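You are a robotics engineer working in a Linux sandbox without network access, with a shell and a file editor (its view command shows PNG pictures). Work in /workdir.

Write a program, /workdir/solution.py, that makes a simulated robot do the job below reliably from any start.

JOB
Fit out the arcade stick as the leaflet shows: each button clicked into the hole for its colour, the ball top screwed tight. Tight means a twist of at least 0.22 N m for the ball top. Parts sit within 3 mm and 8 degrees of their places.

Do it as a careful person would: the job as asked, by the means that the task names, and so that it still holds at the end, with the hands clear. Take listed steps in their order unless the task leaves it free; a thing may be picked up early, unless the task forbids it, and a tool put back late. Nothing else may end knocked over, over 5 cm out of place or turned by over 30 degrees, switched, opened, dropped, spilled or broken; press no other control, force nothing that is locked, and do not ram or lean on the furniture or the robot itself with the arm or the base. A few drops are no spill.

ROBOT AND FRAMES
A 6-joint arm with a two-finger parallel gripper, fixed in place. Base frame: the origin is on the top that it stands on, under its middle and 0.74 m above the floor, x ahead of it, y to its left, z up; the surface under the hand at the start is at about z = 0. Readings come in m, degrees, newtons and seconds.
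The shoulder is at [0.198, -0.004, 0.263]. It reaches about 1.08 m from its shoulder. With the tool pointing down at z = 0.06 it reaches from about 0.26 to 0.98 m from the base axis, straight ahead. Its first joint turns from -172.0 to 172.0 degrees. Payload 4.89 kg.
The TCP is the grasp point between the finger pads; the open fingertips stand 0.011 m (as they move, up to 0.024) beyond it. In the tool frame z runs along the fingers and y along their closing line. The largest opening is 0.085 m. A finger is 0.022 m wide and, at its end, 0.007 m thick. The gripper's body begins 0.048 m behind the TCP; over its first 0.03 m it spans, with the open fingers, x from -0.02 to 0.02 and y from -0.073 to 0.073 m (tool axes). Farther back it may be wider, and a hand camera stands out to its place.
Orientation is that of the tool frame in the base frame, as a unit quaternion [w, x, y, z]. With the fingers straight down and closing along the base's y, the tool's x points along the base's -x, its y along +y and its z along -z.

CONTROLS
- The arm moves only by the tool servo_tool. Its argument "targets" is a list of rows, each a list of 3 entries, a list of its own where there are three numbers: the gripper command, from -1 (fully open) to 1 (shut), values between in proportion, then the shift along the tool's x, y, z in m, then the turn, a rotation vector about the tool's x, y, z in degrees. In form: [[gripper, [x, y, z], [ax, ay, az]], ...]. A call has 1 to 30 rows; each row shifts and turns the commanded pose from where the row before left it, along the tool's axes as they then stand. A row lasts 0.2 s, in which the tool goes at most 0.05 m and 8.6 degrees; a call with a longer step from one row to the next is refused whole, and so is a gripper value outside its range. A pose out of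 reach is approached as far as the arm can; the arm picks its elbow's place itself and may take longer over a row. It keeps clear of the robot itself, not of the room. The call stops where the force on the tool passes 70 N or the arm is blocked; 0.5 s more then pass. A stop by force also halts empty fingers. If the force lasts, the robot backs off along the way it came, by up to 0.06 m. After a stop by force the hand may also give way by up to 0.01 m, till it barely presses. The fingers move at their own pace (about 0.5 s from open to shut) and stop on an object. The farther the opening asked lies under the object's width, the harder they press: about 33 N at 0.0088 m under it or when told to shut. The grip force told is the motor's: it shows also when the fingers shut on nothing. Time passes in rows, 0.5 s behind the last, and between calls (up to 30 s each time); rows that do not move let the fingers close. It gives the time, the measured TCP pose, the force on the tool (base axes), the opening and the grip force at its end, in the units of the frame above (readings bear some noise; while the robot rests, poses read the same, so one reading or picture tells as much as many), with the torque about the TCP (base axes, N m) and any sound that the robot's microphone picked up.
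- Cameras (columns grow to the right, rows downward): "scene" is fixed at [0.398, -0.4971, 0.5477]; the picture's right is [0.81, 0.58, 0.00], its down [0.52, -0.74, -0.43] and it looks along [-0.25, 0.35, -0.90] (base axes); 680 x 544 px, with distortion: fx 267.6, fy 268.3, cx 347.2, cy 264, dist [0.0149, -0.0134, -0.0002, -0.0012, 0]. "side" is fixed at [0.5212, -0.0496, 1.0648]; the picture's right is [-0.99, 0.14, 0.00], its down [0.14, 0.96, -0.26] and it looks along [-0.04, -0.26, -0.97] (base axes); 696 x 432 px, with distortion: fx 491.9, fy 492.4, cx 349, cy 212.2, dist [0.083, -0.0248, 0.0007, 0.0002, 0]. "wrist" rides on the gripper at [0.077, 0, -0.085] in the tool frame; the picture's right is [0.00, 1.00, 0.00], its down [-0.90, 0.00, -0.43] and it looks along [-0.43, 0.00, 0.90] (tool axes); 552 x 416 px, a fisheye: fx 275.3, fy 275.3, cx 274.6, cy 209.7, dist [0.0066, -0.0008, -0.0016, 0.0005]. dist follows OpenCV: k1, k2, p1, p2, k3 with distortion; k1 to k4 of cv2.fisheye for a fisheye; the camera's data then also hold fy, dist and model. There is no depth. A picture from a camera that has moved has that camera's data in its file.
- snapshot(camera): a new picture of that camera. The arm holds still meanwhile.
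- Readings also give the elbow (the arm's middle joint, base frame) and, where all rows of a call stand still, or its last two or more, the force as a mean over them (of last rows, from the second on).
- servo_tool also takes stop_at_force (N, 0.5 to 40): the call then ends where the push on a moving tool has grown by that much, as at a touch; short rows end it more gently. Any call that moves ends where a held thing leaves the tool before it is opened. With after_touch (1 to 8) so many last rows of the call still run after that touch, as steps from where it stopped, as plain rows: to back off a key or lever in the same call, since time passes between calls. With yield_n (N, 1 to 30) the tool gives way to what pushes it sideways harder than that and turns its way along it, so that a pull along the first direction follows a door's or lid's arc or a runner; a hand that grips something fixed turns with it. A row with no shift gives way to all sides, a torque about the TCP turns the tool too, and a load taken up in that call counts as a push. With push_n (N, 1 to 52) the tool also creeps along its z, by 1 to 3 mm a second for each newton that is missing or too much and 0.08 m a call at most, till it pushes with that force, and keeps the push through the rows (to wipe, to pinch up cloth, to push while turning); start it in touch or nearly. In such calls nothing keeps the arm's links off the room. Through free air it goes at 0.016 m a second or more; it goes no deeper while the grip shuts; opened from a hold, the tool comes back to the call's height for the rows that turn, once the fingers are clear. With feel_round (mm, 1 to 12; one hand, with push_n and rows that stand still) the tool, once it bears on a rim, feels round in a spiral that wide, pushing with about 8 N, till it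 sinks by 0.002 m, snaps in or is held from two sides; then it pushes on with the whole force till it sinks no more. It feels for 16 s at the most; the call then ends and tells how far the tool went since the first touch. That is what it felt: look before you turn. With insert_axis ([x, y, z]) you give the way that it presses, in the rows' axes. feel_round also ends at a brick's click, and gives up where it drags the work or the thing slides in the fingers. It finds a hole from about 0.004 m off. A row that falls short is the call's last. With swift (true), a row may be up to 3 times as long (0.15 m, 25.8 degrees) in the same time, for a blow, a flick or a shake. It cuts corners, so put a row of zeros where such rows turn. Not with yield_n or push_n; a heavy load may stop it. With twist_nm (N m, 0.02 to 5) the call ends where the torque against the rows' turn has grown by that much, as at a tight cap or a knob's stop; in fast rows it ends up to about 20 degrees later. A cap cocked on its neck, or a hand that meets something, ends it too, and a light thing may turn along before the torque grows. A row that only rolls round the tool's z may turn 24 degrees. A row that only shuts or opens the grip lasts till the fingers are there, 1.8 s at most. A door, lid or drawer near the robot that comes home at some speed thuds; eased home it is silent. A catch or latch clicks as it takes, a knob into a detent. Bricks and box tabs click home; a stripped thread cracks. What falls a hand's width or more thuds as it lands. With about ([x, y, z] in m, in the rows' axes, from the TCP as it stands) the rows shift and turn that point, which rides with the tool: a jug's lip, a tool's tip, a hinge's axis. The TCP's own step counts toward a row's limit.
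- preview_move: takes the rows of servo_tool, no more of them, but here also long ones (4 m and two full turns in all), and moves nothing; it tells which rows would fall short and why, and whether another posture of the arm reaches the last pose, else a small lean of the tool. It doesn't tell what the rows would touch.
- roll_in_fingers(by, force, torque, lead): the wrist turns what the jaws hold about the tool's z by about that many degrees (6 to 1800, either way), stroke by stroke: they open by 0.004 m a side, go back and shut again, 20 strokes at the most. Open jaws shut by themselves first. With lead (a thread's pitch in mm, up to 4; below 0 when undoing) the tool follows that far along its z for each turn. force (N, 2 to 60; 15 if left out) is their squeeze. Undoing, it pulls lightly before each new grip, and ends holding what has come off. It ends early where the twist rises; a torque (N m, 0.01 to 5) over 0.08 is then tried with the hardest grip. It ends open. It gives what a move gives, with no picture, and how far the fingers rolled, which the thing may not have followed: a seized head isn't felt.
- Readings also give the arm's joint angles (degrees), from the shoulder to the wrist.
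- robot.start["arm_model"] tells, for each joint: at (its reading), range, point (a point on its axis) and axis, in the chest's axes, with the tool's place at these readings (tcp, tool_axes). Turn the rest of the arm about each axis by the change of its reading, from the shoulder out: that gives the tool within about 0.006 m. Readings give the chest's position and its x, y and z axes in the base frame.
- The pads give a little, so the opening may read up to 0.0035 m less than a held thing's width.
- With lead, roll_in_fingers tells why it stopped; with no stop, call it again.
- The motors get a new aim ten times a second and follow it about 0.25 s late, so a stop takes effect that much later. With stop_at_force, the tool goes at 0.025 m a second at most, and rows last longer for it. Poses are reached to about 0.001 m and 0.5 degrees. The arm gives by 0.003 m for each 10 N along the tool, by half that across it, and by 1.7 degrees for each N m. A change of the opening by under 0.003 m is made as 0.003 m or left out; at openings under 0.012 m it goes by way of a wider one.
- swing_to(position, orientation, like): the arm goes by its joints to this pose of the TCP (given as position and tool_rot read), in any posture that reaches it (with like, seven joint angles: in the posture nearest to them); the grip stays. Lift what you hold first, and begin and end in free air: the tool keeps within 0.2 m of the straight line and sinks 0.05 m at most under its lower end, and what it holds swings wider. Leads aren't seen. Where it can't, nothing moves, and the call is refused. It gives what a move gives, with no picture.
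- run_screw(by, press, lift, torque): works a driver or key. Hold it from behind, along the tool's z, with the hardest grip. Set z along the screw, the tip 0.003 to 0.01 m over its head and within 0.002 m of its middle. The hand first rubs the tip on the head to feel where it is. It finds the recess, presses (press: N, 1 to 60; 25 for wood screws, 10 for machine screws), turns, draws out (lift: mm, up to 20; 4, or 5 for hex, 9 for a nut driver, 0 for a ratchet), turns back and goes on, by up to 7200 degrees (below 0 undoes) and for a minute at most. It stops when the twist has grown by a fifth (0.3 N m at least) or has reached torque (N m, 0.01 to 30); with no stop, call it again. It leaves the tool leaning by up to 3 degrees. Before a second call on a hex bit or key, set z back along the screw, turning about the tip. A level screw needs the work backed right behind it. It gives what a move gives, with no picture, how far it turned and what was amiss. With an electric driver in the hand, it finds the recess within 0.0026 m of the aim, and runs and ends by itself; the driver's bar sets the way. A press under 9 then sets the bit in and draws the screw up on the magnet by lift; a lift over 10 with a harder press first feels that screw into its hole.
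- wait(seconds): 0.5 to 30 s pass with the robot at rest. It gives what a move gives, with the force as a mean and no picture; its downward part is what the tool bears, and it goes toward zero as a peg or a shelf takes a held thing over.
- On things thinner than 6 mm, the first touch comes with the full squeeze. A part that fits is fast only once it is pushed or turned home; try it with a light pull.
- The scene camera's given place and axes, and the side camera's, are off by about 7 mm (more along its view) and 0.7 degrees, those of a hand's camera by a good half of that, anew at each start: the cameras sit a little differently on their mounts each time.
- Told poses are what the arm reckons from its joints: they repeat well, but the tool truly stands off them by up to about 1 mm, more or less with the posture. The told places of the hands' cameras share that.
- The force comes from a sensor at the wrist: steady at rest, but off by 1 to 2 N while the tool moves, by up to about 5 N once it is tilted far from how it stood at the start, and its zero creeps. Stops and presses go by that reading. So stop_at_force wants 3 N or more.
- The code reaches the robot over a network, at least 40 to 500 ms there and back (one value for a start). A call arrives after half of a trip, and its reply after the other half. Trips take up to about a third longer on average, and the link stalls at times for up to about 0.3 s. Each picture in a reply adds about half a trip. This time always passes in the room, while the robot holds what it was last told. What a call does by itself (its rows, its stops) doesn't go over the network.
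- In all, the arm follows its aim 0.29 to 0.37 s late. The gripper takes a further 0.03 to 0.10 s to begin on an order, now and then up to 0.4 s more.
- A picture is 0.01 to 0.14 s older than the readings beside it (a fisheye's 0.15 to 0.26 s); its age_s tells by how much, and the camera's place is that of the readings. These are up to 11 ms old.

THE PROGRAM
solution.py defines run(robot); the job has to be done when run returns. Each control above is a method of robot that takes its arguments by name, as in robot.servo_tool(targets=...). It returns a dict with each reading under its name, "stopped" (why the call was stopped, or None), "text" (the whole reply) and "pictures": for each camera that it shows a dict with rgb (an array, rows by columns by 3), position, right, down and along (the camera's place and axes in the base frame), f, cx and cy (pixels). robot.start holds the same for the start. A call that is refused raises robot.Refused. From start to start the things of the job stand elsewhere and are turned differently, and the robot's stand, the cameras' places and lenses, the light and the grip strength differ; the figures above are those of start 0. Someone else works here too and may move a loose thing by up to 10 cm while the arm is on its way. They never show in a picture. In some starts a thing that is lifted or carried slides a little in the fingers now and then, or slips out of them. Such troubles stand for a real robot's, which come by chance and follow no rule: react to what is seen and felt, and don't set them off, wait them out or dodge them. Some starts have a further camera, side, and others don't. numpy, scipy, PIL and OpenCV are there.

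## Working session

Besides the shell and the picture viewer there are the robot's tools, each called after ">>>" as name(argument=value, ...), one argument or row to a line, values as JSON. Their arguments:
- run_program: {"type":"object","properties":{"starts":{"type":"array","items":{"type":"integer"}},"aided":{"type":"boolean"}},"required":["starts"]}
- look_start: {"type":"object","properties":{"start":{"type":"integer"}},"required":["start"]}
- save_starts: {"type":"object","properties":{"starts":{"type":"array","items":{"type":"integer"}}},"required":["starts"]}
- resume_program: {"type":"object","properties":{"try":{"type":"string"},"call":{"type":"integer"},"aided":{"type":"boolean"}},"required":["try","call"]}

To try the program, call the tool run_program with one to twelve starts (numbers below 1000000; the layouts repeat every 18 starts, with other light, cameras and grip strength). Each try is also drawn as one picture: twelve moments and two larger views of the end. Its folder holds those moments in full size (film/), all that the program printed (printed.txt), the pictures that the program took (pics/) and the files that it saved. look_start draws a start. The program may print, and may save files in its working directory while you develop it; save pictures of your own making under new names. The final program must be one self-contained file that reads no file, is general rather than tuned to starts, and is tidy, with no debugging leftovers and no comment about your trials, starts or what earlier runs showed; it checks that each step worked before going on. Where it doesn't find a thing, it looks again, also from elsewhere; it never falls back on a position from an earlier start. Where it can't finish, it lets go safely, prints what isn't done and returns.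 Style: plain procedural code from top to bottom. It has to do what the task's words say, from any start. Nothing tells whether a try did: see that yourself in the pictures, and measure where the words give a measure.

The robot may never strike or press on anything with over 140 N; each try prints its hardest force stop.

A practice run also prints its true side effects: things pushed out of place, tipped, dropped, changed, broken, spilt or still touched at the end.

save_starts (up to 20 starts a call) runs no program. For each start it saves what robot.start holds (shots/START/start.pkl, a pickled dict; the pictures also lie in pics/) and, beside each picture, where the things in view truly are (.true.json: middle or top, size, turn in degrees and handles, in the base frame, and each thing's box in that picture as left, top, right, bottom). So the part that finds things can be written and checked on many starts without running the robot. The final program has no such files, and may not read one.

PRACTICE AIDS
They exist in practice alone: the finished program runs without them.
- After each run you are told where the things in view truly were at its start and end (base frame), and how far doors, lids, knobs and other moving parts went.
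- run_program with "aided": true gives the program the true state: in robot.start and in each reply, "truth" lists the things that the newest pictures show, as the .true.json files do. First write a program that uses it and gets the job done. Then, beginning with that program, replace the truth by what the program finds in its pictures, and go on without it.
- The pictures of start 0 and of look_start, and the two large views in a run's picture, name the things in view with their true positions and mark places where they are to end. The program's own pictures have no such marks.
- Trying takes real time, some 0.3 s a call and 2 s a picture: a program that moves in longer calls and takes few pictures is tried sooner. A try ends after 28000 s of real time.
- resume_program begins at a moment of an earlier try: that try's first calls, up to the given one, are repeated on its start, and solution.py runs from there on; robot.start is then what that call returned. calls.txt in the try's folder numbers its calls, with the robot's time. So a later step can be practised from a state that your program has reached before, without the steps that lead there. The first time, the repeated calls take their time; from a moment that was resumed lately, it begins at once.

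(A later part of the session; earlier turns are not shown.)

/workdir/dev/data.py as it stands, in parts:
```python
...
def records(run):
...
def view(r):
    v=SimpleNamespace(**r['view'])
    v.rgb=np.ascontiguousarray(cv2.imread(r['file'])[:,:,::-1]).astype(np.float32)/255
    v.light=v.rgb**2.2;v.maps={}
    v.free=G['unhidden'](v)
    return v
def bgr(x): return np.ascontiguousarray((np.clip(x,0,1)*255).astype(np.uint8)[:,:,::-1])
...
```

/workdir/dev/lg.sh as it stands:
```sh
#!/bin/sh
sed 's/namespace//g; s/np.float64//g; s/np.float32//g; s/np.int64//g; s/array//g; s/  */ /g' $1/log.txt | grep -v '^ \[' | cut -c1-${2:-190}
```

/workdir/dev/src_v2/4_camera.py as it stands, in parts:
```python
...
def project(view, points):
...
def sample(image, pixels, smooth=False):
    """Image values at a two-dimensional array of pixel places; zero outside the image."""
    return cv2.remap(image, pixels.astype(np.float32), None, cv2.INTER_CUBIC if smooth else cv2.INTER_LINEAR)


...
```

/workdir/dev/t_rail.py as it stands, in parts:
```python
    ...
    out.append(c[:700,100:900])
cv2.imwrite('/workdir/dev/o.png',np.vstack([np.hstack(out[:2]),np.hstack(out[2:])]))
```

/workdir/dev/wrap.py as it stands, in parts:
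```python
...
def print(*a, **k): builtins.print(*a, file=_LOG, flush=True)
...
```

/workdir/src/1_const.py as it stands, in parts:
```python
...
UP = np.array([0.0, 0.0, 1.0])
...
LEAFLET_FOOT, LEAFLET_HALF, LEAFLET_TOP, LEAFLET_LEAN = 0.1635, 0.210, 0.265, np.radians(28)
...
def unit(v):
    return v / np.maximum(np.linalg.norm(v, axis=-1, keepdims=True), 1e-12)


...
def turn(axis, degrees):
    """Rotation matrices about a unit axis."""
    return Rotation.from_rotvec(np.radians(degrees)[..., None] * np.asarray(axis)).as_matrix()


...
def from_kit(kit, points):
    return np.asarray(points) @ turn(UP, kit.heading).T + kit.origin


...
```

>>> run_program(
  starts=[58,76,65,90,91,92,93,95,96,97,98,99],
  aided=true,
)

```text
start 58: the program ran to its end; ended at 960 s after 483 calls; force stops 0; side effects: none; picture: runs/023_start58/film.png
truly, at the start (base frame, m): shaft sleeve middle [0.354, -0.122, 0.023], turned 160.0 degrees; dust washer middle [0.305, -0.04, 0.02], turned -90.0 degrees; red arcade button middle [0.455, -0.703, 0.015], turned 124.0 degrees; orange arcade button middle [0.25, -0.708, 0.015], turned 105.0 degrees; yellow arcade button middle [0.197, -0.523, 0.023], turned 129.0 degrees; white arcade button middle [0.27, -0.572, 0.023], turned 101.0 degrees; blue arcade button middle [0.426, -0.518, 0.023], turned 161.0 degrees; teal arcade button middle [0.207, -0.62, 0.023], turned -90.0 degrees; green arcade button middle [0.127, -0.599, 0.016], turned -96.0 degrees; white arcade button middle [0.325, -0.708, 0.015], turned -112.0 degrees; ball top middle [0.431, -0.014, 0.024], turned 70.0 degrees; arcade stick case middle [0.305, -0.32, 0.054], turned -90.0 degrees; green project board middle [0.305, -0.32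, 0.012], turned -90.0 degrees
truly, at the end (base frame, m): shaft sleeve middle [0.302, -0.233, 0.074], turned 144.0 degrees; dust washer middle [0.302, -0.232, 0.061], turned -172.0 degrees; red arcade button middle [0.32, -0.322, 0.054], turned 124.0 degrees; orange arcade button middle [0.335, -0.358, 0.054], turned 153.0 degrees; yellow arcade button middle [0.335, -0.395, 0.054], turned 112.0 degrees; white arcade button middle [0.288, -0.425, 0.054], turned 117.0 degrees; blue arcade button middle [0.28, -0.315, 0.054], turned 60.0 degrees; teal arcade button middle [0.295, -0.352, 0.054], turned -7.0 degrees; green arcade button middle [0.295, -0.388, 0.054], turned 130.0 degrees; white arcade button middle [0.328, -0.431, 0.054], turned -101.0 degrees; ball top middle [0.302, -0.233, 0.105], turned -8.0 degrees; arcade stick case middle [0.304, -0.318, 0.054], turned -90.0 degrees; green project board middle [0.305, -0.32, 0.012], turned -90.0 degrees; leaflet middle [0.565, -0.32, 0.133], turned -90.0 degrees

start 76: the program ran to its end; ended at 898 s after 430 calls; force stops 0; side effects: none; picture: runs/023_start76/film.png
truly, at the start (base frame, m): shaft sleeve middle [0.354, -0.122, 0.023], turned 160.0 degrees; dust washer middle [0.305, -0.04, 0.02], turned -90.0 degrees; red arcade button middle [0.455, -0.703, 0.015], turned 124.0 degrees; orange arcade button middle [0.25, -0.708, 0.015], turned 105.0 degrees; yellow arcade button middle [0.197, -0.523, 0.023], turned 129.0 degrees; white arcade button middle [0.27, -0.572, 0.023], turned 101.0 degrees; blue arcade button middle [0.426, -0.518, 0.023], turned 161.0 degrees; teal arcade button middle [0.207, -0.62, 0.023], turned -90.0 degrees; green arcade button middle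 [0.127, -0.599, 0.016], turned -96.0 degrees; white arcade button middle [0.325, -0.708, 0.015], turned -112.0 degrees; ball top middle [0.431, -0.014, 0.024], turned 70.0 degrees; leaflet middle [0.565, -0.32, 0.133], turned -90.0 degrees; arcade stick case middle [0.305, -0.32, 0.054], turned -90.0 degrees; green project board middle [0.305, -0.32, 0.012], turned -90.0 degrees
truly, at the end (base frame, m): shaft sleeve middle [0.301, -0.232, 0.074], turned 141.0 degrees; dust washer middle [0.301, -0.232, 0.061], turned -111.0 degrees; red arcade button middle [0.32, -0.321, 0.054], turned 159.0 degrees; orange arcade button middle [0.334, -0.358, 0.054], turned -141.0 degrees; yellow arcade button middle [0.335, -0.394, 0.054], turned 165.0 degrees; white arcade button middle [0.288, -0.424, 0.054], turned 111.0 degrees; blue arcade button middle [0.28, -0.315, 0.054], turned 62.0 degrees; teal arcade button middle [0.294, -0.351, 0.054], turned -71.0 degrees; green arcade button middle [0.294, -0.387, 0.054], turned 132.0 degrees; white arcade button middle [0.328, -0.431, 0.054], turned -101.0 degrees; ball top middle [0.301, -0.232, 0.105], turned -1.0 degrees; arcade stick case middle [0.304, -0.317, 0.054], turned -89.0 degrees; green project board middle [0.305, -0.32, 0.012], turned -90.0 degrees; leaflet middle [0.565, -0.32, 0.133], turned -90.0 degrees

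start 65: the program ran to its end; ended at 1078 s after 513 calls; force stops 0; side effects: none; picture: runs/023_start65/film.png
truly, at the start (base frame, m): shaft sleeve middle [0.551, 0.066, 0.023], turned -67.0 degrees; dust washer middle [0.385, 0.046, 0.02], turned -45.0 degrees; red arcade button middle [0.623, -0.447, 0.016], turned -41.0 degrees; orange arcade button middle [0.717, -0.472, 0.023], turned -40.0 degrees; yellow arcade button middle [0.728, -0.362, 0.023], turned 126.0 degrees; white arcade button middle [0.876, -0.195, 0.016], turned 165.0 degrees; blue arcade button middle [0.782, -0.216, 0.023], turned -40.0 degrees; teal arcade button middle [0.822, -0.447, 0.015], turned 132.0 degrees; green arcade button middle [0.922, -0.24, 0.016], turned -50.0 degrees; white arcade button middle [0.776, -0.301, 0.023], turned 140.0 degrees; ball top middle [0.457, 0.085, 0.024], turned 85.0 degrees; leaflet middle [0.767, 0.032, 0.133], turned -45.0 degrees
truly, at the end (base frame, m): shaft sleeve middle [0.521, -0.093, 0.074], turned -91.0 degrees; dust washer middle [0.521, -0.093, 0.061], turned -55.0 degrees; red arcade button middle [0.596, -0.142, 0.054], turned 71.0 degrees; orange arcade button middle [0.632, -0.158, 0.054], turned -17.0 degrees; yellow arcade button middle [0.658, -0.184, 0.054], turned 139.0 degrees; white arcade button middle [0.646, -0.238, 0.054], turned 143.0 degrees; blue arcade button middle [0.563, -0.166, 0.054], turned -24.0 degrees; teal arcade button middle [0.599, -0.182, 0.054], turned 131.0 degrees; green arcade button middle [0.625, -0.207, 0.054], turned 154.0 degrees; white arcade button middle [0.679, -0.214, 0.054], turned 141.0 degrees; ball top middle [0.52, -0.093, 0.105], turned 41.0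 degrees; arcade stick case middle [0.582, -0.151, 0.054], turned -45.0 degrees; green project board middle [0.584, -0.152, 0.012], turned -45.0 degrees; leaflet middle [0.767, 0.032, 0.133], turned -45.0 degrees

start 90: the program ran to its end; ended at 889 s after 413 calls; force stops 0; side effects: none; picture: runs/023_start90/film.png
truly, at the start (base frame, m): shaft sleeve middle [0.784, -0.35, 0.023], turned -80.0 degrees; dust washer middle [0.86, -0.305, 0.02], turned -180.0 degrees; red arcade button middle [0.367, -0.263, 0.023], turned 165.0 degrees; orange arcade button middle [0.188, -0.276, 0.015], turned 91.0 degrees; yellow arcade button middle [0.189, -0.344, 0.015], turned -66.0 degrees; white arcade button middle [0.258, -0.422, 0.023], turned -165.0 degrees; blue arcade button middle [0.362, -0.324, 0.023], turned -87.0 degrees; teal arcade button middle [0.258, -0.174, 0.023], turned -69.0 degrees; green arcade button middle [0.309, -0.397, 0.023], turned 82.0 degrees; white arcade button middle [0.347, -0.169, 0.023], turned 85.0 degrees; ball top middle [0.78, -0.179, 0.024], turned -178.0 degrees; arcade stick case middle [0.58, -0.305, 0.054], turned -180.0 degrees; green project board middle [0.58, -0.305, 0.012], turned -180.0 degrees
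truly, at the end (base frame, m): shaft sleeve middle [0.665, -0.302, 0.074], turned -79.0 degrees; dust washer middle [0.666, -0.302, 0.061], turned 176.0 degrees; red arcade button middle [0.577, -0.321, 0.054], turned 156.0 degrees; orange arcade button middle [0.54, -0.335, 0.054], turned 87.0 degrees; yellow arcade button middle [0.504, -0.335, 0.054], turned -30.0 degrees; white arcade button middle [0.474, -0.288, 0.054], turned -101.0 degrees; blue arcade button middle [0.584, -0.281, 0.054], turned -139.0 degrees; teal arcade button middle [0.547, -0.295, 0.054], turned -78.0 degrees; green arcade button middle [0.511, -0.295, 0.054], turned 147.0 degrees; white arcade button middle [0.467, -0.328, 0.054], turned 86.0 degrees; ball top middle [0.666, -0.302, 0.105], turned 139.0 degrees; arcade stick case middle [0.581, -0.305, 0.054], turned -180.0 degrees; green project board middle [0.58, -0.305, 0.012], turned -180.0 degrees; leaflet middle [0.58, -0.565, 0.133], turned 180.0 degrees

start 91: the program ran to its end; ended at 975 s after 464 calls; force stops 0; side effects: none; picture: runs/023_start91/film.png
truly, at the start (base frame, m): shaft sleeve middle [0.36, 0.823, 0.023], turned -50.0 degrees; dust washer middle [0.255, 0.91, 0.02], turned -90.0 degrees; red arcade button middle [0.162, 0.354, 0.023], turned 96.0 degrees; orange arcade button middle [0.392, 0.323, 0.023], turned 153.0 degrees; yellow arcade button middle [0.276, 0.401, 0.023], turned 78.0 degrees; white arcade button middle [0.337, 0.264, 0.015], turned 11.0 degrees; blue arcade button middle [0.355, 0.425, 0.023], turned -90.0 degrees; teal arcade button middle [0.199, 0.238, 0.015], turned -161.0 degrees; green arcade button middle [0.08, 0.347, 0.016], turned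 -90.0 degrees; white arcade button middle [0.22, 0.309, 0.023], turned 98.0 degrees; ball top middle [0.187, 0.836, 0.024], turned 165.0 degrees; leaflet middle [0.515, 0.63, 0.133], turned -90.0 degrees
truly, at the end (base frame, m): shaft sleeve middle [0.253, 0.716, 0.074], turned -52.0 degrees; dust washer middle [0.253, 0.715, 0.061], turned -163.0 degrees; red arcade button middle [0.271, 0.627, 0.054], turned 56.0 degrees; orange arcade button middle [0.285, 0.59, 0.054], turned 139.0 degrees; yellow arcade button middle [0.285, 0.554, 0.054], turned 123.0 degrees; white arcade button middle [0.278, 0.517, 0.054], turned 39.0 degrees; blue arcade button middle [0.231, 0.634, 0.054], turned -101.0 degrees; teal arcade button middle [0.245, 0.597, 0.054], turned -116.0 degrees; green arcade button middle [0.245, 0.561, 0.054], turned 2.0 degrees; white arcade button middle [0.238, 0.524, 0.054], turned 154.0 degrees; ball top middle [0.253, 0.716, 0.105], turned 135.0 degrees; arcade stick case middle [0.255, 0.631, 0.054], turned -90.0 degrees; green project board middle [0.255, 0.63, 0.012], turned -90.0 degrees; leaflet middle [0.515, 0.63, 0.133], turned -90.0 degrees

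start 92: the program ran to its end; ended at 808 s after 423 calls; force stops 0; side effects: none; picture: runs/023_start92/film.png
truly, at the start (base frame, m): shaft sleeve middle [0.822, -0.38, 0.023], turned 49.0 degrees; dust washer middle [0.91, -0.305, 0.02], turned -180.0 degrees; red arcade button middle [0.235, -0.32, 0.015], turned -127.0 degrees; orange arcade button middle [0.415, -0.2, 0.023], turned -172.0 degrees; yellow arcade button middle [0.337, -0.368, 0.023], turned -76.0 degrees; white arcade button middle [0.319, -0.221, 0.023], turned -177.0 degrees; blue arcade button middle [0.425, -0.405, 0.023], turned 180.0 degrees; teal arcade button middle [0.26, -0.251, 0.015], turned 83.0 degrees; green arcade button middle [0.405, -0.339, 0.023], turned 180.0 degrees; white arcade button middle [0.237, -0.382, 0.015], turned -104.0 degrees; ball top middle [0.94, -0.368, 0.024], turned -21.0 degrees; arcade stick case middle [0.63, -0.305, 0.054], turned 180.0 degrees; green project board middle [0.63, -0.305, 0.012], turned 180.0 degrees; leaflet middle [0.63, -0.565, 0.133], turned 180.0 degrees
truly, at the end (base frame, m): shaft sleeve middle [0.715, -0.303, 0.074], turned 54.0 degrees; dust washer middle [0.715, -0.303, 0.061], turned 170.0 degrees; red arcade button middle [0.627, -0.321, 0.054], turned -136.0 degrees; orange arcade button middle [0.59, -0.335, 0.054], turned 129.0 degrees; yellow arcade button middle [0.554, -0.335, 0.054], turned -49.0 degrees; white arcade button middle [0.524, -0.288, 0.054], turned 135.0 degrees; blue arcade button middle [0.634, -0.281, 0.054], turned 168.0 degrees; teal arcade button middle [0.597, -0.295, 0.054], turned 64.0 degrees; green arcade button middle [0.561, -0.295, 0.054], turned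 -116.0 degrees; white arcade button middle [0.517, -0.328, 0.054], turned -69.0 degrees; ball top middle [0.716, -0.303, 0.105], turned -63.0 degrees; arcade stick case middle [0.631, -0.305, 0.054], turned -180.0 degrees; green project board middle [0.63, -0.305, 0.012], turned -180.0 degrees; leaflet middle [0.63, -0.565, 0.133], turned 180.0 degrees

start 93: the program ran to its end; ended at 903 s after 435 calls; force stops 0; side effects: none; picture: runs/023_start93/film.png
truly, at the start (base frame, m): shaft sleeve middle [0.711, -0.433, 0.023], turned 71.0 degrees; dust washer middle [0.86, -0.305, 0.02], turned 180.0 degrees; red arcade button middle [0.366, -0.281, 0.023], turned -66.0 degrees; orange arcade button middle [0.299, -0.269, 0.023], turned 109.0 degrees; yellow arcade button middle [0.195, -0.265, 0.015], turned 26.0 degrees; white arcade button middle [0.189, -0.331, 0.015], turned -101.0 degrees; blue arcade button middle [0.383, -0.357, 0.023], turned 119.0 degrees; teal arcade button middle [0.295, -0.391, 0.023], turned -33.0 degrees; green arcade button middle [0.289, -0.333, 0.023], turned -162.0 degrees; white arcade button middle [0.308, -0.483, 0.016], turned 175.0 degrees; ball top middle [0.821, -0.177, 0.024], turned -125.0 degrees; arcade stick case middle [0.58, -0.305, 0.054], turned 180.0 degrees; green project board middle [0.58, -0.305, 0.012], turned 180.0 degrees
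truly, at the end (base frame, m): shaft sleeve middle [0.665, -0.303, 0.074], turned 102.0 degrees; dust washer middle [0.665, -0.302, 0.061], turned 166.0 degrees; red arcade button middle [0.577, -0.321, 0.054], turned -123.0 degrees; orange arcade button middle [0.54, -0.335, 0.054], turned -160.0 degrees; yellow arcade button middle [0.504, -0.335, 0.054], turned 71.0 degrees; white arcade button middle [0.467, -0.328, 0.054], turned -61.0 degrees; blue arcade button middle [0.584, -0.281, 0.054], turned 140.0 degrees; teal arcade button middle [0.547, -0.295, 0.054], turned 8.0 degrees; green arcade button middle [0.511, -0.295, 0.054], turned -77.0 degrees; white arcade button middle [0.474, -0.288, 0.054], turned -98.0 degrees; ball top middle [0.666, -0.302, 0.105], turned -163.0 degrees; arcade stick case middle [0.581, -0.305, 0.054], turned -180.0 degrees; green project board middle [0.58, -0.305, 0.012], turned -180.0 degrees; leaflet middle [0.673, -0.567, 0.133], turned 180.0 degrees

start 95: the program ran to its end; ended at 894 s after 429 calls; force stops 0; side effects: none; picture: runs/023_start95/film.png
truly, at the start (base frame, m): shaft sleeve middle [0.361, 0.851, 0.023], turned 83.0 degrees; dust washer middle [0.255, 0.91, 0.02], turned -90.0 degrees; red arcade button middle [0.085, 0.395, 0.016], turned 87.0 degrees; orange arcade button middle [0.237, 0.373, 0.023], turned 171.0 degrees; yellow arcade button middle [0.166, 0.438, 0.023], turned -134.0 degrees; white arcade button middle [0.185, 0.313, 0.023], turned -139.0 degrees; blue arcade button middle [0.355, 0.425, 0.023], turned -90.0 degrees; teal arcade button middle [0.252, 0.236, 0.015], turned 170.0 degrees; green arcade button middle [0.359, 0.242, 0.015], turned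 60.0 degrees; white arcade button middle [0.087, 0.324, 0.015], turned -23.0 degrees; ball top middle [0.139, 0.871, 0.024], turned 80.0 degrees; arcade stick case middle [0.255, 0.63, 0.054], turned -90.0 degrees; green project board middle [0.255, 0.63, 0.012], turned -90.0 degrees
truly, at the end (base frame, m): shaft sleeve middle [0.253, 0.716, 0.074], turned 83.0 degrees; dust washer middle [0.253, 0.716, 0.061], turned -126.0 degrees; red arcade button middle [0.271, 0.627, 0.054], turned -176.0 degrees; orange arcade button middle [0.285, 0.59, 0.054], turned 163.0 degrees; yellow arcade button middle [0.285, 0.554, 0.054], turned -143.0 degrees; white arcade button middle [0.238, 0.524, 0.054], turned -168.0 degrees; blue arcade button middle [0.231, 0.634, 0.054], turned -101.0 degrees; teal arcade button middle [0.245, 0.597, 0.054], turned 119.0 degrees; green arcade button middle [0.245, 0.561, 0.054], turned 145.0 degrees; white arcade button middle [0.278, 0.517, 0.054], turned -26.0 degrees; ball top middle [0.253, 0.716, 0.105], turned 45.0 degrees; arcade stick case middle [0.255, 0.631, 0.054], turned -90.0 degrees; green project board middle [0.255, 0.63, 0.012], turned -90.0 degrees; leaflet middle [0.515, 0.63, 0.133], turned -90.0 degrees

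start 96: the program ran to its end; ended at 1034 s after 524 calls; force stops 0; side effects: none; picture: runs/023_start96/film.png
truly, at the start (base frame, m): shaft sleeve middle [0.843, -0.374, 0.023], turned -31.0 degrees; dust washer middle [0.91, -0.255, 0.02], turned 180.0 degrees; red arcade button middle [0.405, -0.157, 0.023], turned 180.0 degrees; orange arcade button middle [0.253, -0.315, 0.015], turned 6.0 degrees; yellow arcade button middle [0.417, -0.071, 0.016], turned 24.0 degrees; white arcade button middle [0.343, -0.077, 0.016], turned 11.0 degrees; blue arcade button middle [0.425, -0.355, 0.023], turned 180.0 degrees; teal arcade button middle [0.418, -0.23, 0.023], turned 56.0 degrees; green arcade button middle [0.405, -0.289, 0.023], turned 180.0 degrees; white arcade button middle [0.309, -0.238, 0.023], turned -14.0 degrees; ball top middle [0.868, -0.059, 0.017], turned -21.0 degrees
truly, at the end (base frame, m): shaft sleeve middle [0.716, -0.253, 0.074], turned -32.0 degrees; dust washer middle [0.715, -0.252, 0.061], turned 175.0 degrees; red arcade button middle [0.627, -0.271, 0.054], turned -115.0 degrees; orange arcade button middle [0.59, -0.285, 0.054], turned 4.0 degrees; yellow arcade button middle [0.554, -0.285, 0.054], turned 108.0 degrees; white arcade button middle [0.524, -0.238, 0.054], turned 84.0 degrees; blue arcade button middle [0.634, -0.231, 0.054], turned -170.0 degrees; teal arcade button middle [0.597, -0.245, 0.054], turned 154.0 degrees; green arcade button middle [0.561, -0.245, 0.054], turned -93.0 degrees; white arcade button middle [0.517, -0.278, 0.054], turned 10.0 degrees; ball top middle [0.716, -0.253, 0.105], turned 63.0 degrees; arcade stick case middle [0.631, -0.255, 0.054], turned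 -180.0 degrees; green project board middle [0.63, -0.255, 0.012], turned -180.0 degrees; leaflet middle [0.63, -0.515, 0.133], turned 180.0 degrees

start 97: the program ran to its end; ended at 799 s after 398 calls; force stops 0; side effects: none; picture: runs/023_start97/film.png
truly, at the start (base frame, m): shaft sleeve middle [0.787, -0.389, 0.023], turned 32.0 degrees; dust washer middle [0.86, -0.255, 0.02], turned -180.0 degrees; red arcade button middle [0.39, -0.152, 0.023], turned 167.0 degrees; orange arcade button middle [0.381, -0.228, 0.023], turned -174.0 degrees; yellow arcade button middle [0.399, -0.094, 0.019], turned 172.0 degrees; white arcade button middle [0.278, -0.363, 0.023], turned 87.0 degrees; blue arcade button middle [0.383, -0.292, 0.023], turned -13.0 degrees; teal arcade button middle [0.293, -0.179, 0.023], turned 68.0 degrees; green arcade button middle [0.329, -0.285, 0.023], turned -82.0 degrees; white arcade button middle [0.187, -0.296, 0.015], turned -118.0 degrees; ball top middle [0.769, -0.171, 0.024], turned -65.0 degrees; arcade stick case middle [0.58, -0.255, 0.054], turned -180.0 degrees; green project board middle [0.58, -0.255, 0.012], turned -180.0 degrees; leaflet middle [0.58, -0.515, 0.133], turned 180.0 degrees
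truly, at the end (base frame, m): shaft sleeve middle [0.665, -0.252, 0.074], turned 52.0 degrees; dust washer middle [0.666, -0.252, 0.061], turned 179.0 degrees; red arcade button middle [0.577, -0.271, 0.054], turned 162.0 degrees; orange arcade button middle [0.54, -0.285, 0.054], turned -153.0 degrees; yellow arcade button middle [0.504, -0.285, 0.054], turned 79.0 degrees; white arcade button middle [0.467, -0.278, 0.054], turned 117.0 degrees; blue arcade button middle [0.583, -0.231, 0.054], turned 10.0 degrees; teal arcade button middle [0.547, -0.245, 0.054], turned 27.0 degrees; green arcade button middle [0.511, -0.245, 0.054], turned -19.0 degrees; white arcade button middle [0.474, -0.238, 0.054], turned -73.0 degrees; ball top middle [0.666, -0.252, 0.105], turned -96.0 degrees; arcade stick case middle [0.581, -0.255, 0.054], turned -180.0 degrees; green project board middle [0.58, -0.255, 0.012], turned -180.0 degrees; leaflet middle [0.58, -0.515, 0.133], turned 180.0 degrees

start 98: the program ran to its end; ended at 887 s after 456 calls; force stops 0; side effects: none; picture: runs/023_start98/film.png
truly, at the start (base frame, m): shaft sleeve middle [0.746, -0.332, 0.023], turned 112.0 degrees; dust washer middle [0.91, -0.205, 0.02], turned -180.0 degrees; red arcade button middle [0.355, -0.318, 0.023], turned -63.0 degrees; orange arcade button middle [0.236, -0.177, 0.015], turned -126.0 degrees; yellow arcade button middle [0.366, -0.18, 0.023], turned -2.0 degrees; white arcade button middle [0.36, -0.261, 0.023], turned 170.0 degrees; blue arcade button middle [0.425, -0.305, 0.023], turned 180.0 degrees; teal arcade button middle [0.438, -0.145, 0.023], turned -69.0 degrees; green arcade button middle [0.405, -0.035, 0.016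], turned -14.0 degrees; white arcade button middle [0.309, -0.026, 0.016], turned 6.0 degrees; ball top middle [0.821, -0.102, 0.024], turned -170.0 degrees
truly, at the end (base frame, m): shaft sleeve middle [0.716, -0.203, 0.074], turned 113.0 degrees; dust washer middle [0.716, -0.203, 0.061], turned -180.0 degrees; red arcade button middle [0.627, -0.221, 0.054], turned -92.0 degrees; orange arcade button middle [0.59, -0.235, 0.054], turned -88.0 degrees; yellow arcade button middle [0.554, -0.235, 0.054], turned 12.0 degrees; white arcade button middle [0.517, -0.228, 0.054], turned -170.0 degrees; blue arcade button middle [0.634, -0.181, 0.054], turned -146.0 degrees; teal arcade button middle [0.597, -0.195, 0.054], turned -63.0 degrees; green arcade button middle [0.561, -0.195, 0.054], turned 41.0 degrees; white arcade button middle [0.524, -0.188, 0.054], turned 139.0 degrees; ball top middle [0.716, -0.202, 0.105], turned 154.0 degrees; arcade stick case middle [0.631, -0.205, 0.054], turned -180.0 degrees; green project board middle [0.63, -0.205, 0.012], turned -180.0 degrees; leaflet middle [0.632, -0.467, 0.133], turned -179.0 degrees

start 99: the program ran to its end; ended at 823 s after 410 calls; force stops 0; side effects: none; picture: runs/023_start99/film.png
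truly, at the start (base frame, m): shaft sleeve middle [0.767, -0.354, 0.023], turned 134.0 degrees; dust washer middle [0.86, -0.305, 0.02], turned -180.0 degrees; red arcade button middle [0.349, -0.331, 0.023], turned -87.0 degrees; orange arcade button middle [0.377, -0.181, 0.023], turned -116.0 degrees; yellow arcade button middle [0.188, -0.336, 0.015], turned 115.0 degrees; white arcade button middle [0.265, -0.428, 0.023], turned 114.0 degrees; blue arcade button middle [0.356, -0.393, 0.023], turned -122.0 degrees; teal arcade button middle [0.268, -0.145, 0.015], turned 69.0 degrees; green arcade button middle [0.352, -0.265, 0.023], turned -83.0 degrees; white arcade button middle [0.3, -0.273, 0.023], turned 180.0 degrees; ball top middle [0.78, -0.18, 0.024], turned -95.0 degrees; arcade stick case middle [0.58, -0.305, 0.054], turned 180.0 degrees; green project board middle [0.58, -0.305, 0.012], turned 180.0 degrees; leaflet middle [0.559, -0.563, 0.133], turned 180.0 degrees
truly, at the end (base frame, m): shaft sleeve middle [0.666, -0.303, 0.074], turned 141.0 degrees; dust washer middle [0.666, -0.303, 0.061], turned 170.0 degrees; red arcade button middle [0.577, -0.321, 0.054], turned -89.0 degrees; orange arcade button middle [0.541, -0.335, 0.054], turned -49.0 degrees; yellow arcade button middle [0.504, -0.335, 0.054], turned 79.0 degrees; white arcade button middle [0.468, -0.328, 0.054], turned 140.0 degrees; blue arcade button middle [0.584, -0.281, 0.054], turned -168.0 degrees; teal arcade button middle [0.547, -0.295, 0.054], turned 77.0 degrees; green arcade button middle [0.511, -0.295, 0.054], turned -4.0 degrees; white arcade button middle [0.474, -0.288, 0.054], turned -94.0 degrees; ball top middle [0.666, -0.303, 0.105], turned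 -131.0 degrees; arcade stick case middle [0.581, -0.305, 0.054], turned -180.0 degrees; green project board middle [0.58, -0.305, 0.012], turned -180.0 degrees; leaflet middle [0.559, -0.563, 0.133], turned 180.0 degrees
```

```bash
cd /workdir; for r in runs/023_*; do echo "== $r $(tail -1 $r/log.txt)"; dev/lg.sh $r 150 | grep -E '^(The|SETBACK|felt|Not done|Stopped|rolled)' | grep -v "^rolled.*720.* None"; done; cat dev/t_track.py
```

```text
== runs/023_start58 real time 1116 cpu 41
The yellow button: the part did not get there.
SETBACK stopped in row 4: the held thing left the tool; the commanded pose is now the measured one
felt round [ -0.1199 -0.1262 -11.6452] None
The green button: the part did not get there.
SETBACK None
felt round [ 1.1037 0.0532 -2.8839] stopped in row 2: it sank and bears again, or is held from two sides; the commanded pose is now the measured one
rolled [ 0.3019 -0.2338 0.1193] 8.0 the twist at the wrist rose to the torque asked for
rolled [ 0.3021 -0.2331 0.1185] 0.0 the twist at the wrist rose to the torque asked for
== runs/023_start65 real time 1264 cpu 45
felt round [ -0.4735 1.1924 -12.5823] None
The green button: the part did not get there.
SETBACK stopped in row 8: the held thing left the tool; the commanded pose is now the measured one
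The green button: the part has moved.
SETBACK None
felt round [ -0.4445 0.9272 -11.9632] stopped in row 2: it sank and bears again, or is held from two sides; the commanded pose is now the measured one
felt round [ -0.4532 0.82 -11.3268] stopped in row 2: it sank and bears again, or is held from two sides; the commanded pose is now the measured one
felt round [ 0.528 1.3535 -11.8628] stopped in row 2: it sank and bears again, or is held from two sides; the commanded pose is now the measured one
rolled [ 0.5205 -0.0926 0.1184] 7.0 the twist at the wrist rose to the torque asked for
rolled [ 0.5211 -0.092 0.1186] 0.0 the twist at the wrist rose to the torque asked for
== runs/023_start76 real time 1029 cpu 36
felt round [ -0.715 -0.0434 -11.6383] stopped in row 2: it sank and bears again, or is held from two sides; the commanded pose is now the measured one
The green button: the way to the part was not free.
SETBACK None
rolled [ 0.3024 -0.2331 0.1186] 9.0 the twist at the wrist rose to the torque asked for
rolled [ 0.3032 -0.233 0.1189] 0.0 the twist at the wrist rose to the torque asked for
== runs/023_start90 real time 1056 cpu 28
felt round [-0.7055 0.296 -9.9197] stopped in row 2: it sank and bears again, or is held from two sides; the commanded pose is now the measured one
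felt round [ -1.0645 0.2282 -10.2544] stopped in row 2: it sank and bears again, or is held from two sides; the commanded pose is now the measured one
felt round [ 0.6934 0.6501 -12.0081] stopped in row 2: it sank and bears again, or is held from two sides; the commanded pose is now the measured one
felt round [-0.4406 -0.1789 -1.1881] stopped in row 2: it sank and bears again, or is held from two sides; the commanded pose is now the measured one
felt round [-0.66 0.3116 -4.5971] stopped in row 2: it sank and bears again, or is held from two sides; the commanded pose is now the measured one
rolled [ 0.6661 -0.3023 0.1199] 9.0 the twist at the wrist rose to the torque asked for
rolled [ 0.6659 -0.302 0.1197] 0.0 the twist at the wrist rose to the torque asked for
== runs/023_start91 real time 1091 cpu 37
The red button: the grip is not on the part.
SETBACK None
The green button: the part did not get there.
SETBACK stopped in row 6: the held thing left the tool; the commanded pose is now the measured one
rolled [0.2528 0.7155 0.1207] 8.0 the twist at the wrist rose to the torque asked for
rolled [0.2529 0.7165 0.1205] 0.0 the twist at the wrist rose to the torque asked for
== runs/023_start92 real time 961 cpu 30
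felt round [-0.7136 0.2529 -3.8268] stopped in row 2: it sank and bears again, or is held from two sides; the commanded pose is now the measured one
rolled [ 0.715 -0.3032 0.1185] 9.0 the twist at the wrist rose to the torque asked for
rolled [ 0.7155 -0.303 0.1186] 0.0 the twist at the wrist rose to the torque asked for
== runs/023_start93 real time 1080 cpu 32
felt round [ 0.7105 0.5561 -11.7429] stopped in row 2: it sank and bears again, or is held from two sides; the commanded pose is now the measured one
felt round [ 0.1399 0.3773 -11.0501] stopped in row 2: it sank and bears again, or is held from two sides; the commanded pose is now the measured one
felt round [-1.0071 0.2737 -5.1945] stopped in row 2: it sank and bears again, or is held from two sides; the commanded pose is now the measured one
rolled [ 0.6653 -0.3024 0.1199] 18.0 the twist at the wrist rose to the torque asked for
rolled [ 0.6658 -0.302 0.1198] 0.0 the twist at the wrist rose to the torque asked for
== runs/023_start95 real time 1032 cpu 35
The red button: another part has moved.
SETBACK None
rolled [0.2534 0.7153 0.1205] 8.0 the twist at the wrist rose to the torque asked for
rolled [0.2532 0.7157 0.1205] 0.0 the twist at the wrist rose to the torque asked for
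== runs/023_start96 real time 1195 cpu 51
The teal button: the grip is not on the part.
SETBACK None
felt round [ 0.4084 -1.2157 -5.2378] stopped in row 2: it sank and bears again, or is held from two sides; the commanded pose is now the measured one
rolled [ 0.716 -0.2531 0.1193] 8.0 the twist at the wrist rose to the torque asked for
rolled [ 0.7162 -0.2528 0.1193] 0.0 the twist at the wrist rose to the torque asked for
== runs/023_start97 real time 981 cpu 27
felt round [ 1.1056 -0.3051 -11.7593] stopped in row 2: it sank and bears again, or is held from two sides; the commanded pose is now the measured one
felt round [-0.9932 -0.0953 -2.3023] stopped in row 2: it sank and bears again, or is held from two sides; the commanded pose is now the measured one
rolled [ 0.666 -0.2517 0.1182] 9.0 the twist at the wrist rose to the torque asked for
rolled [ 0.6659 -0.2512 0.1183] 0.0 the twist at the wrist rose to the torque asked for
== runs/023_start98 real time 1090 cpu 34
rolled [ 0.7149 -0.2023 0.1206] 9.0 the twist at the wrist rose to the torque asked for
rolled [ 0.7154 -0.2024 0.1203] 1.0 the twist at the wrist rose to the torque asked for
== runs/023_start99 real time 969 cpu 29
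felt round [-0.478 0.0804 -1.7051] stopped in row 2: it sank and bears again, or is held from two sides; the commanded pose is now the measured one
felt round [-0.3133 -0.0807 -0.142 ] stopped in row 2: it sank and bears again, or is held from two sides; the commanded pose is now the measured one
rolled [ 0.6668 -0.302 0.1201] 8.0 the twist at the wrist rose to the torque asked for
rolled [ 0.6674 -0.3019 0.1202] 0.0 the twist at the wrist rose to the torque asked for
"""moves of loose things by truth between records"""
from data import *
for run in sys.argv[1:]:
    print('--',run);last={}
    for i,r in enumerate(records(run)):
        T=r['truth'] or []
        for t in T:
            if t['name'].split()[-1] not in ('button','sleeve','washer','top','case','leaflet','board'): continue
            c=np.array(t['centre']);n=t['name']
            L=last.setdefault(n,[])
            if L and min(np.linalg.norm(c-x) for x in L)>0.004 and (c[2]<0.04 or t['name'].split()[-1] in('case','leaflet')) and not (n.startswith('white') and len(L)<2) and not (r['held'] and kc(n)==(r['held'].kind,r['held'].colour)):
                print(i,r['t'],r['tag'][-30:],n,L[-1],'->',c,t.get('tilt'))
            if not L or min(np.linalg.norm(c-x) for x in L)>0.004: L.append(c)
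```

```bash
cd /workdir; dev/py dev/t_track.py runs/023_start{58,76,91,95,96,93,98} 2>&1 | cut -c1-170; for s in 58 76; do dev/lg.sh runs/023_start$s 200 | sed -n '/== button green/,/== button teal/p'; done
```

```text
-- runs/023_start58
23 126.1 /find_part/measure/go_and_look yellow arcade button [ 0.197 -0.523  0.023] -> [ 0.189 -0.51   0.023] 0
57 435.5 /find_part/measure/go_and_look green arcade button [ 0.127 -0.599  0.016] -> [ 0.267 -0.568  0.024] 84
61 477.3 /find_part/measure/go_and_look green arcade button [ 0.267 -0.568  0.024] -> [ 0.217 -0.529  0.023] 0
-- runs/023_start76
-- runs/023_start91
56 424.7 /find_part/measure/go_and_look green arcade button [0.08  0.347 0.016] -> [0.211 0.34  0.023] 0
60 455.1 /find_part/measure/go_and_look green arcade button [0.211 0.34  0.023] -> [0.228 0.384 0.023] 0
-- runs/023_start95
29 185.5 run/do_step/bring/take white arcade button [0.278 0.517 0.055] -> [0.197 0.401 0.023] 0
38 268.9 /find_part/measure/go_and_look red arcade button [0.085 0.395 0.016] -> [0.165 0.38  0.023] 0
-- runs/023_start96
21 138.4 /find_part/measure/go_and_look yellow arcade button [ 0.417 -0.071  0.016] -> [ 0.341 -0.167  0.023] 0
48 349.7 /find_part/measure/go_and_look white arcade button [ 0.516 -0.278  0.055] -> [ 0.341 -0.166  0.023] 0
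106 761.6 /find_part/measure/go_and_look ball top [ 0.868 -0.059  0.017] -> [ 0.38  -0.165  0.025] 89
111 812.7 /find_part/measure/go_and_look ball top [ 0.38  -0.165  0.025] -> [ 0.341 -0.21   0.024] 0
-- runs/023_start93
-- runs/023_start98
48 305.5 /find_part/measure/go_and_look white arcade button [ 0.517 -0.228  0.055] -> [ 0.34  -0.115  0.023] 0
58 401.1 /find_part/measure/go_and_look green arcade button [ 0.405 -0.035  0.016] -> [ 0.34  -0.116  0.023] 0
== button green 349.6
measure green 2 ('button', ([ 0.1188, -0.5989, 0.0158]), ([-0.9957, 0.0365, 0.0851]), ([0.71, 0.75, 0.51, 0.5 ]))
plan button green 238.0 (([ 0.033, 0. , 0.005, 0. , 78. , 0. , 0. ]), False, 'open', 0.011, 'tilt', (21.0), ([ 0.0455, -0.084 , 0.0878]), (78.0))
before grasp [0.4598 0.1236 0.0113] 0.69
The green button: the part did not get there.
SETBACK None

== button green 394.8
measure green 2 ('button', ([ 0.1195, -0.5993, 0.0151]), ([-0.999 , 0.0452, 0.0002]), ([0.62, 0.71, 0.61, 0.46]))
plan button green 307.0 (([ 0.033, 0. , 0.005, 0. , 90. , 0. , 0. ]), False, 'open', 0.011, 'tilt', (0.0), ([ 0.2495, -0.0432, 0.0427]), (6.0))
before grasp [ 0.0588 0.0975 -0.0079] 0.66
measure green 2 ('button', ([ 0.2583, -0.5706, 0.0246]), ([-0.9601, -0.2526, 0.1197]), ([0.61, 0.63, 0.57, 0.47]))
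plan button green 134.0 (([ 0.033, 0. , 0.005, 0. , 54. , 0. , 0. ]), False, 'open', 0.011, 'tilt', (29.0), ([ 0.2248, -0.09 , 0.0428]), (54.0))
before grasp [0.0483 0.0741 0.005 ] 0.44
measure green 2 ('button', ([ 0.2161, -0.5291, 0.0317]), ([-0., 0., 1.]), ([0.57, 0.63, 0.44, 0.41]))
plan button green 16.0 (([0.033, 0. , 0.005, 0. , 0. , 0. , 0. ]), True, 'open', 0.011, 'tilt', (0.0), ([ 0.0702, -0.0103, 0.0948]), (0.0))
before grasp [ 0.0912 -0.6887 0.0158] 0.58
line up [-0.3213 -0.001 -0.3631]
lowered [-0.2343 -0.035 0.1974] False [-0.4, -1.0, 0.6]
seat head green [ 0.2612 -0.1545 1.7578] 1.01 1.0
touch [ 0.6175 -0.2631 0.925 ]
press 20 [ 0.8175 -0.0631 -0.275 ] snap

== button teal 524.9
== button green 332.6
measure green 2 ('button', ([ 0.1197, -0.5993, 0.0171]), ([-0.9928, 0.0198, 0.1179]), ([0.77, 0.79, 0.56, 0.53]))
plan button green 186.0 (([ 0.033, 0. , 0.003, -0.006, -10. , 0. , 50. ]), True, 'open', 0.011, 'tilt', (73.0), ([ 0.0621, -0.015 , 0.0954]), (10.0))
The green button: the way to the part was not free.
SETBACK None

== button green 347.9
measure green 2 ('button', ([ 0.1198, -0.5988, 0.0167]), ([-0.9944, 0.0367, 0.0993]), ([0.76, 0.81, 0.58, 0.53]))
plan button green 207.0 (([ 0.033, 0. , 0.005, 0. , 78. , 0. , 0. ]), False, 'open', 0.011, 'tilt', (12.0), ([ 0.0455, -0.084 , 0.0878]), (78.0))
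before grasp [-0.4729 0.0209 0.0153] 0.72
measure green 2 ('button', ([ 0.2306, -0.3489, 0.0834]), ([0., 0., 1.]), ([0.69, 0.84, 0.62, 0.52]))
plan button green 15.0 (([0.033, 0. , 0.005, 0. , 0. , 0. , 0. ]), True, 'open', 0.011, 'tilt', (0.0), ([ 0.0702, -0.0103, 0.0948]), (0.0))
before grasp [ 0.2486 0.3229 -0.0037] 0.73
line up [ 0.7271 -0.6415 -0.3493]
line up [ 0.1429 0.2775 -0.5464]
lowered [0.2174 0.1511 0.7238] False [0.0, 0.2, 0.8]
seat head green [-0.2396 0.7729 -0.1575] 0.92 1.0
touch [0.2583 0.1348 0.7044]
press 20 [ 0.2583 0.0348 -0.4956] snap

== button teal 452.2
```

```bash
cd /workdir; dev/lg.sh runs/023_start91 200 | sed -n '/== button red/,/== button white/p'; dev/lg.sh runs/023_start96 200 | sed -n '/== button teal/,/== button blue/p';  dev/lg.sh runs/023_start95 200 | sed -n '/== button red/,/== button white/p'
```

```text
== button red 214.3
measure red 2 ('button', ([0.1624, 0.3541, 0.032 ]), ([-0., 0., 1.]), ([0.64, 0.78, 0.66, 0.54]))
plan button red 2.0 (([0.033, 0. , 0.005, 0. , 0. , 0. , 0. ]), True, 'open', 0.011, 'tilt', (0.0), ([0.0043, 0.0157, 0.0948]), (0.0))
before grasp [ 0.3837 0.029 -0.0085] 0.89
The red button: the grip is not on the part.
SETBACK None

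== button red 244.6
measure red 0 None
listed [('red', ([0.231, 0.375, 0.026]), 0.99), ('white', ([0.256, 0.91 , 0.026]), 0.98), ('red', ([0.188, 0.838, 0.026]), 0.97), ('blue', ([0.356, 0.425, 0.026]), 0.96), ('teal', ([0.201, 0.235, 0.01
measure red 2 ('button', ([0.2309, 0.3756, 0.0323]), ([ 0., -0., 1.]), ([0.87, 0.93, 0.68, 0.63]))
plan button red 2.0 (([0.033, 0. , 0.005, 0. , 0. , 0. , 0. ]), True, 'open', 0.011, 'tilt', (0.0), ([0.0043, 0.0157, 0.0948]), (0.0))
before grasp [ 0.3858 -0.108 -0.0028] 0.93
line up [-0.0046 0.1045 0.8097]
lowered [-0.0861 0.4818 0.0979] False [-0.5, 0.2, 0.4]
seat head red [ 0.0716 -0.0176 1.8361] 1.03 1.0
touch [0.2125 0.6717 0.5721]
press 20 [ 0.3125 0.4717 -0.5279] snap

== button white 316.1
== button teal 455.6
measure teal 2 ('button', ([ 0.4189, -0.2304, 0.0313]), ([0., 0., 1.]), ([0.65, 0.78, 0.48, 0.44]))
plan button teal 22.0 (([0.033, 0. , 0.005, 0. , 0. , 0. , 0. ]), True, 'open', 0.011, 'tilt', (0.0), ([ 0.0337, -0.0102, 0.0948]), (0.0))
before grasp [ 0.0387 -0.1702 -0.0126] 0.85
The teal button: the grip is not on the part.
SETBACK None

== button teal 484.1
measure teal 0 None
listed [('red', ([ 0.869, -0.058, 0.018]), 0.99), ('blue', ([ 0.426, -0.355, 0.026]), 0.98), ('teal', ([ 0.414, -0.3 , 0.026]), 0.97), ('white', ([ 0.911, -0.255, 0.026]), 0.96), ('brass', ([ 0.844, -
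measure teal 2 ('button', ([ 0.4127, -0.3015, 0.0317]), ([0., 0., 1.]), ([0.71, 0.8 , 0.53, 0.52]))
plan button teal 24.0 (([0.033, 0. , 0.005, 0. , 0. , 0. , 0. ]), True, 'open', 0.011, 'tilt', (0.0), ([ 0.0337, -0.0102, 0.0948]), (0.0))
before grasp [ 0.1757 0.0637 -0.0104] 0.89
line up [ 0.1024 -0.1275 0.0307]
lowered [ 0.2202 -0.1633 0.0195] False [0.9, -0.3, 0.0]
seat head teal [ 0.9186 -0.2728 -0.1559] 0.57 0.89
touch [-0.0555 -0.443 1.0947]
press 20 [ 0.0445 -0.143 -0.2053] snap

== button blue 551.8
== button red 218.5
measure red 2 ('button', ([0.0762, 0.3954, 0.0167]), ([-0.9922, 0.0331, 0.1201]), ([0.74, 0.75, 0.72, 0.54]))
plan button red 127.0 (([ 0.033, 0. , 0.005, 0. , 42. , 0. , 0. ]), False, 'open', 0.011, 'tilt', (41.0), ([ 0.2394, -0.0839, 0.0456]), (42.0))
before grasp [-0.4938 0.2227 0.0947] 0.79
measure red 2 ('button', ([0.1648, 0.3801, 0.0317]), ([-0., -0., 1.]), ([0.75, 0.82, 0.65, 0.5 ]))
plan button red 3.0 (([0.033, 0. , 0.005, 0. , 0. , 0. , 0. ]), True, 'open', 0.011, 'tilt', (0.0), ([0.0042, 0.0158, 0.0948]), (0.0))
before grasp [-0.222 0.1292 0.0032] 0.93
listed [('blue', ([0.355, 0.425, 0.026]), 0.98), ('white', ([0.255, 0.91 , 0.026]), 0.98), ('red', ([0.138, 0.87 , 0.026]), 0.96), ('green', ([0.36 , 0.24 , 0.018]), 0.91), ('brass', ([0.36 , 0.85 , 0
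The red button: another part has moved.
SETBACK None

== button red 295.0
measure red 2 ('button', ([0.1648, 0.3801, 0.0313]), ([-0., 0., 1.]), ([0.64, 0.72, 0.64, 0.57]))
plan button red 68.0 (([ 0.033, 0. , 0.003, -0.006, 0. , 0. , 50. ]), True, 'open', 0.011, 'tilt', (0.0), ([0.01 , 0.0173, 0.0968]), (0.0))
before grasp [-0.1814 -0.071 -0.0145] 0.65
line up [ 0.1308 -0.0571 0.0387]
lowered [0.1432 0.0501 0.1921] False [0.8, 0.2, 0.3]
seat head red [-0.5724 0.554 -0.7547] 0.62 0.95
touch [-0.0786 0.7118 0.3142]
press 20 [ 0.1214 0.6118 -0.6858] snap

== button white 350.9
```

```bash
cd /workdir; cat > dev/t_leaf2.py <<'E'
from data import *
globals().update(G)
seen={}
for run in sorted(glob.glob('/workdir/runs/02[0-3]_*'),reverse=True):
    s=int(run.split('start')[1])%18
    if s in seen: continue
    R=records(run);L=R[-1]['leaflet'];kit=R[-1]['kit']
    slope=np.array([0,np.sin(LEAFLET_LEAN),np.cos(LEAFLET_LEAN)])
    u,w=np.meshgrid(np.linspace(-.21,.21,420),np.linspace(0.3,0,300))
    P=from_kit(kit,L.origin+(u[...,None]*[1,0,0]+w[...,None]*slope)@turn(UP,L.heading).T)
    n=turn(UP,kit.heading)@[0,-np.cos(LEAFLET_LEAN),np.sin(LEAFLET_LEAN)]
    sc=[]
    for r in R[3:]:
        v=SimpleNamespace(**r['view']);px=project(v,P[::30,::30]);ok=(px[...,0]>20)&(px[...,0]<530)&(px[...,1]>5)&(px[...,1]<270)
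        d=v.p-P[150,210];sc.append(ok.mean()**3*(unit(d)@n)/np.linalg.norm(d)**2)
    r=R[3+int(np.argmax(sc))];v=view(r);im=bgr(sample(v.rgb,project(v,P),True))
    cv2.putText(im,str(s),(5,20),0,0.7,(0,0,255),2);seen[s]=im
print(sorted(seen))
I=[seen[k] for k in sorted(seen)];I+=[I[0]*0]*(20-len(I))
cv2.imwrite('/workdir/dev/o.png',np.vstack([np.hstack(I[i:i+4]) for i in range(0,20,4)]))
E
dev/py dev/t_leaf2.py
```

```text
[0, 1, 2, 3, 4, 5, 6, 7, 8, 9, 10, 11, 12, 13, 14, 15, 16, 17]
```

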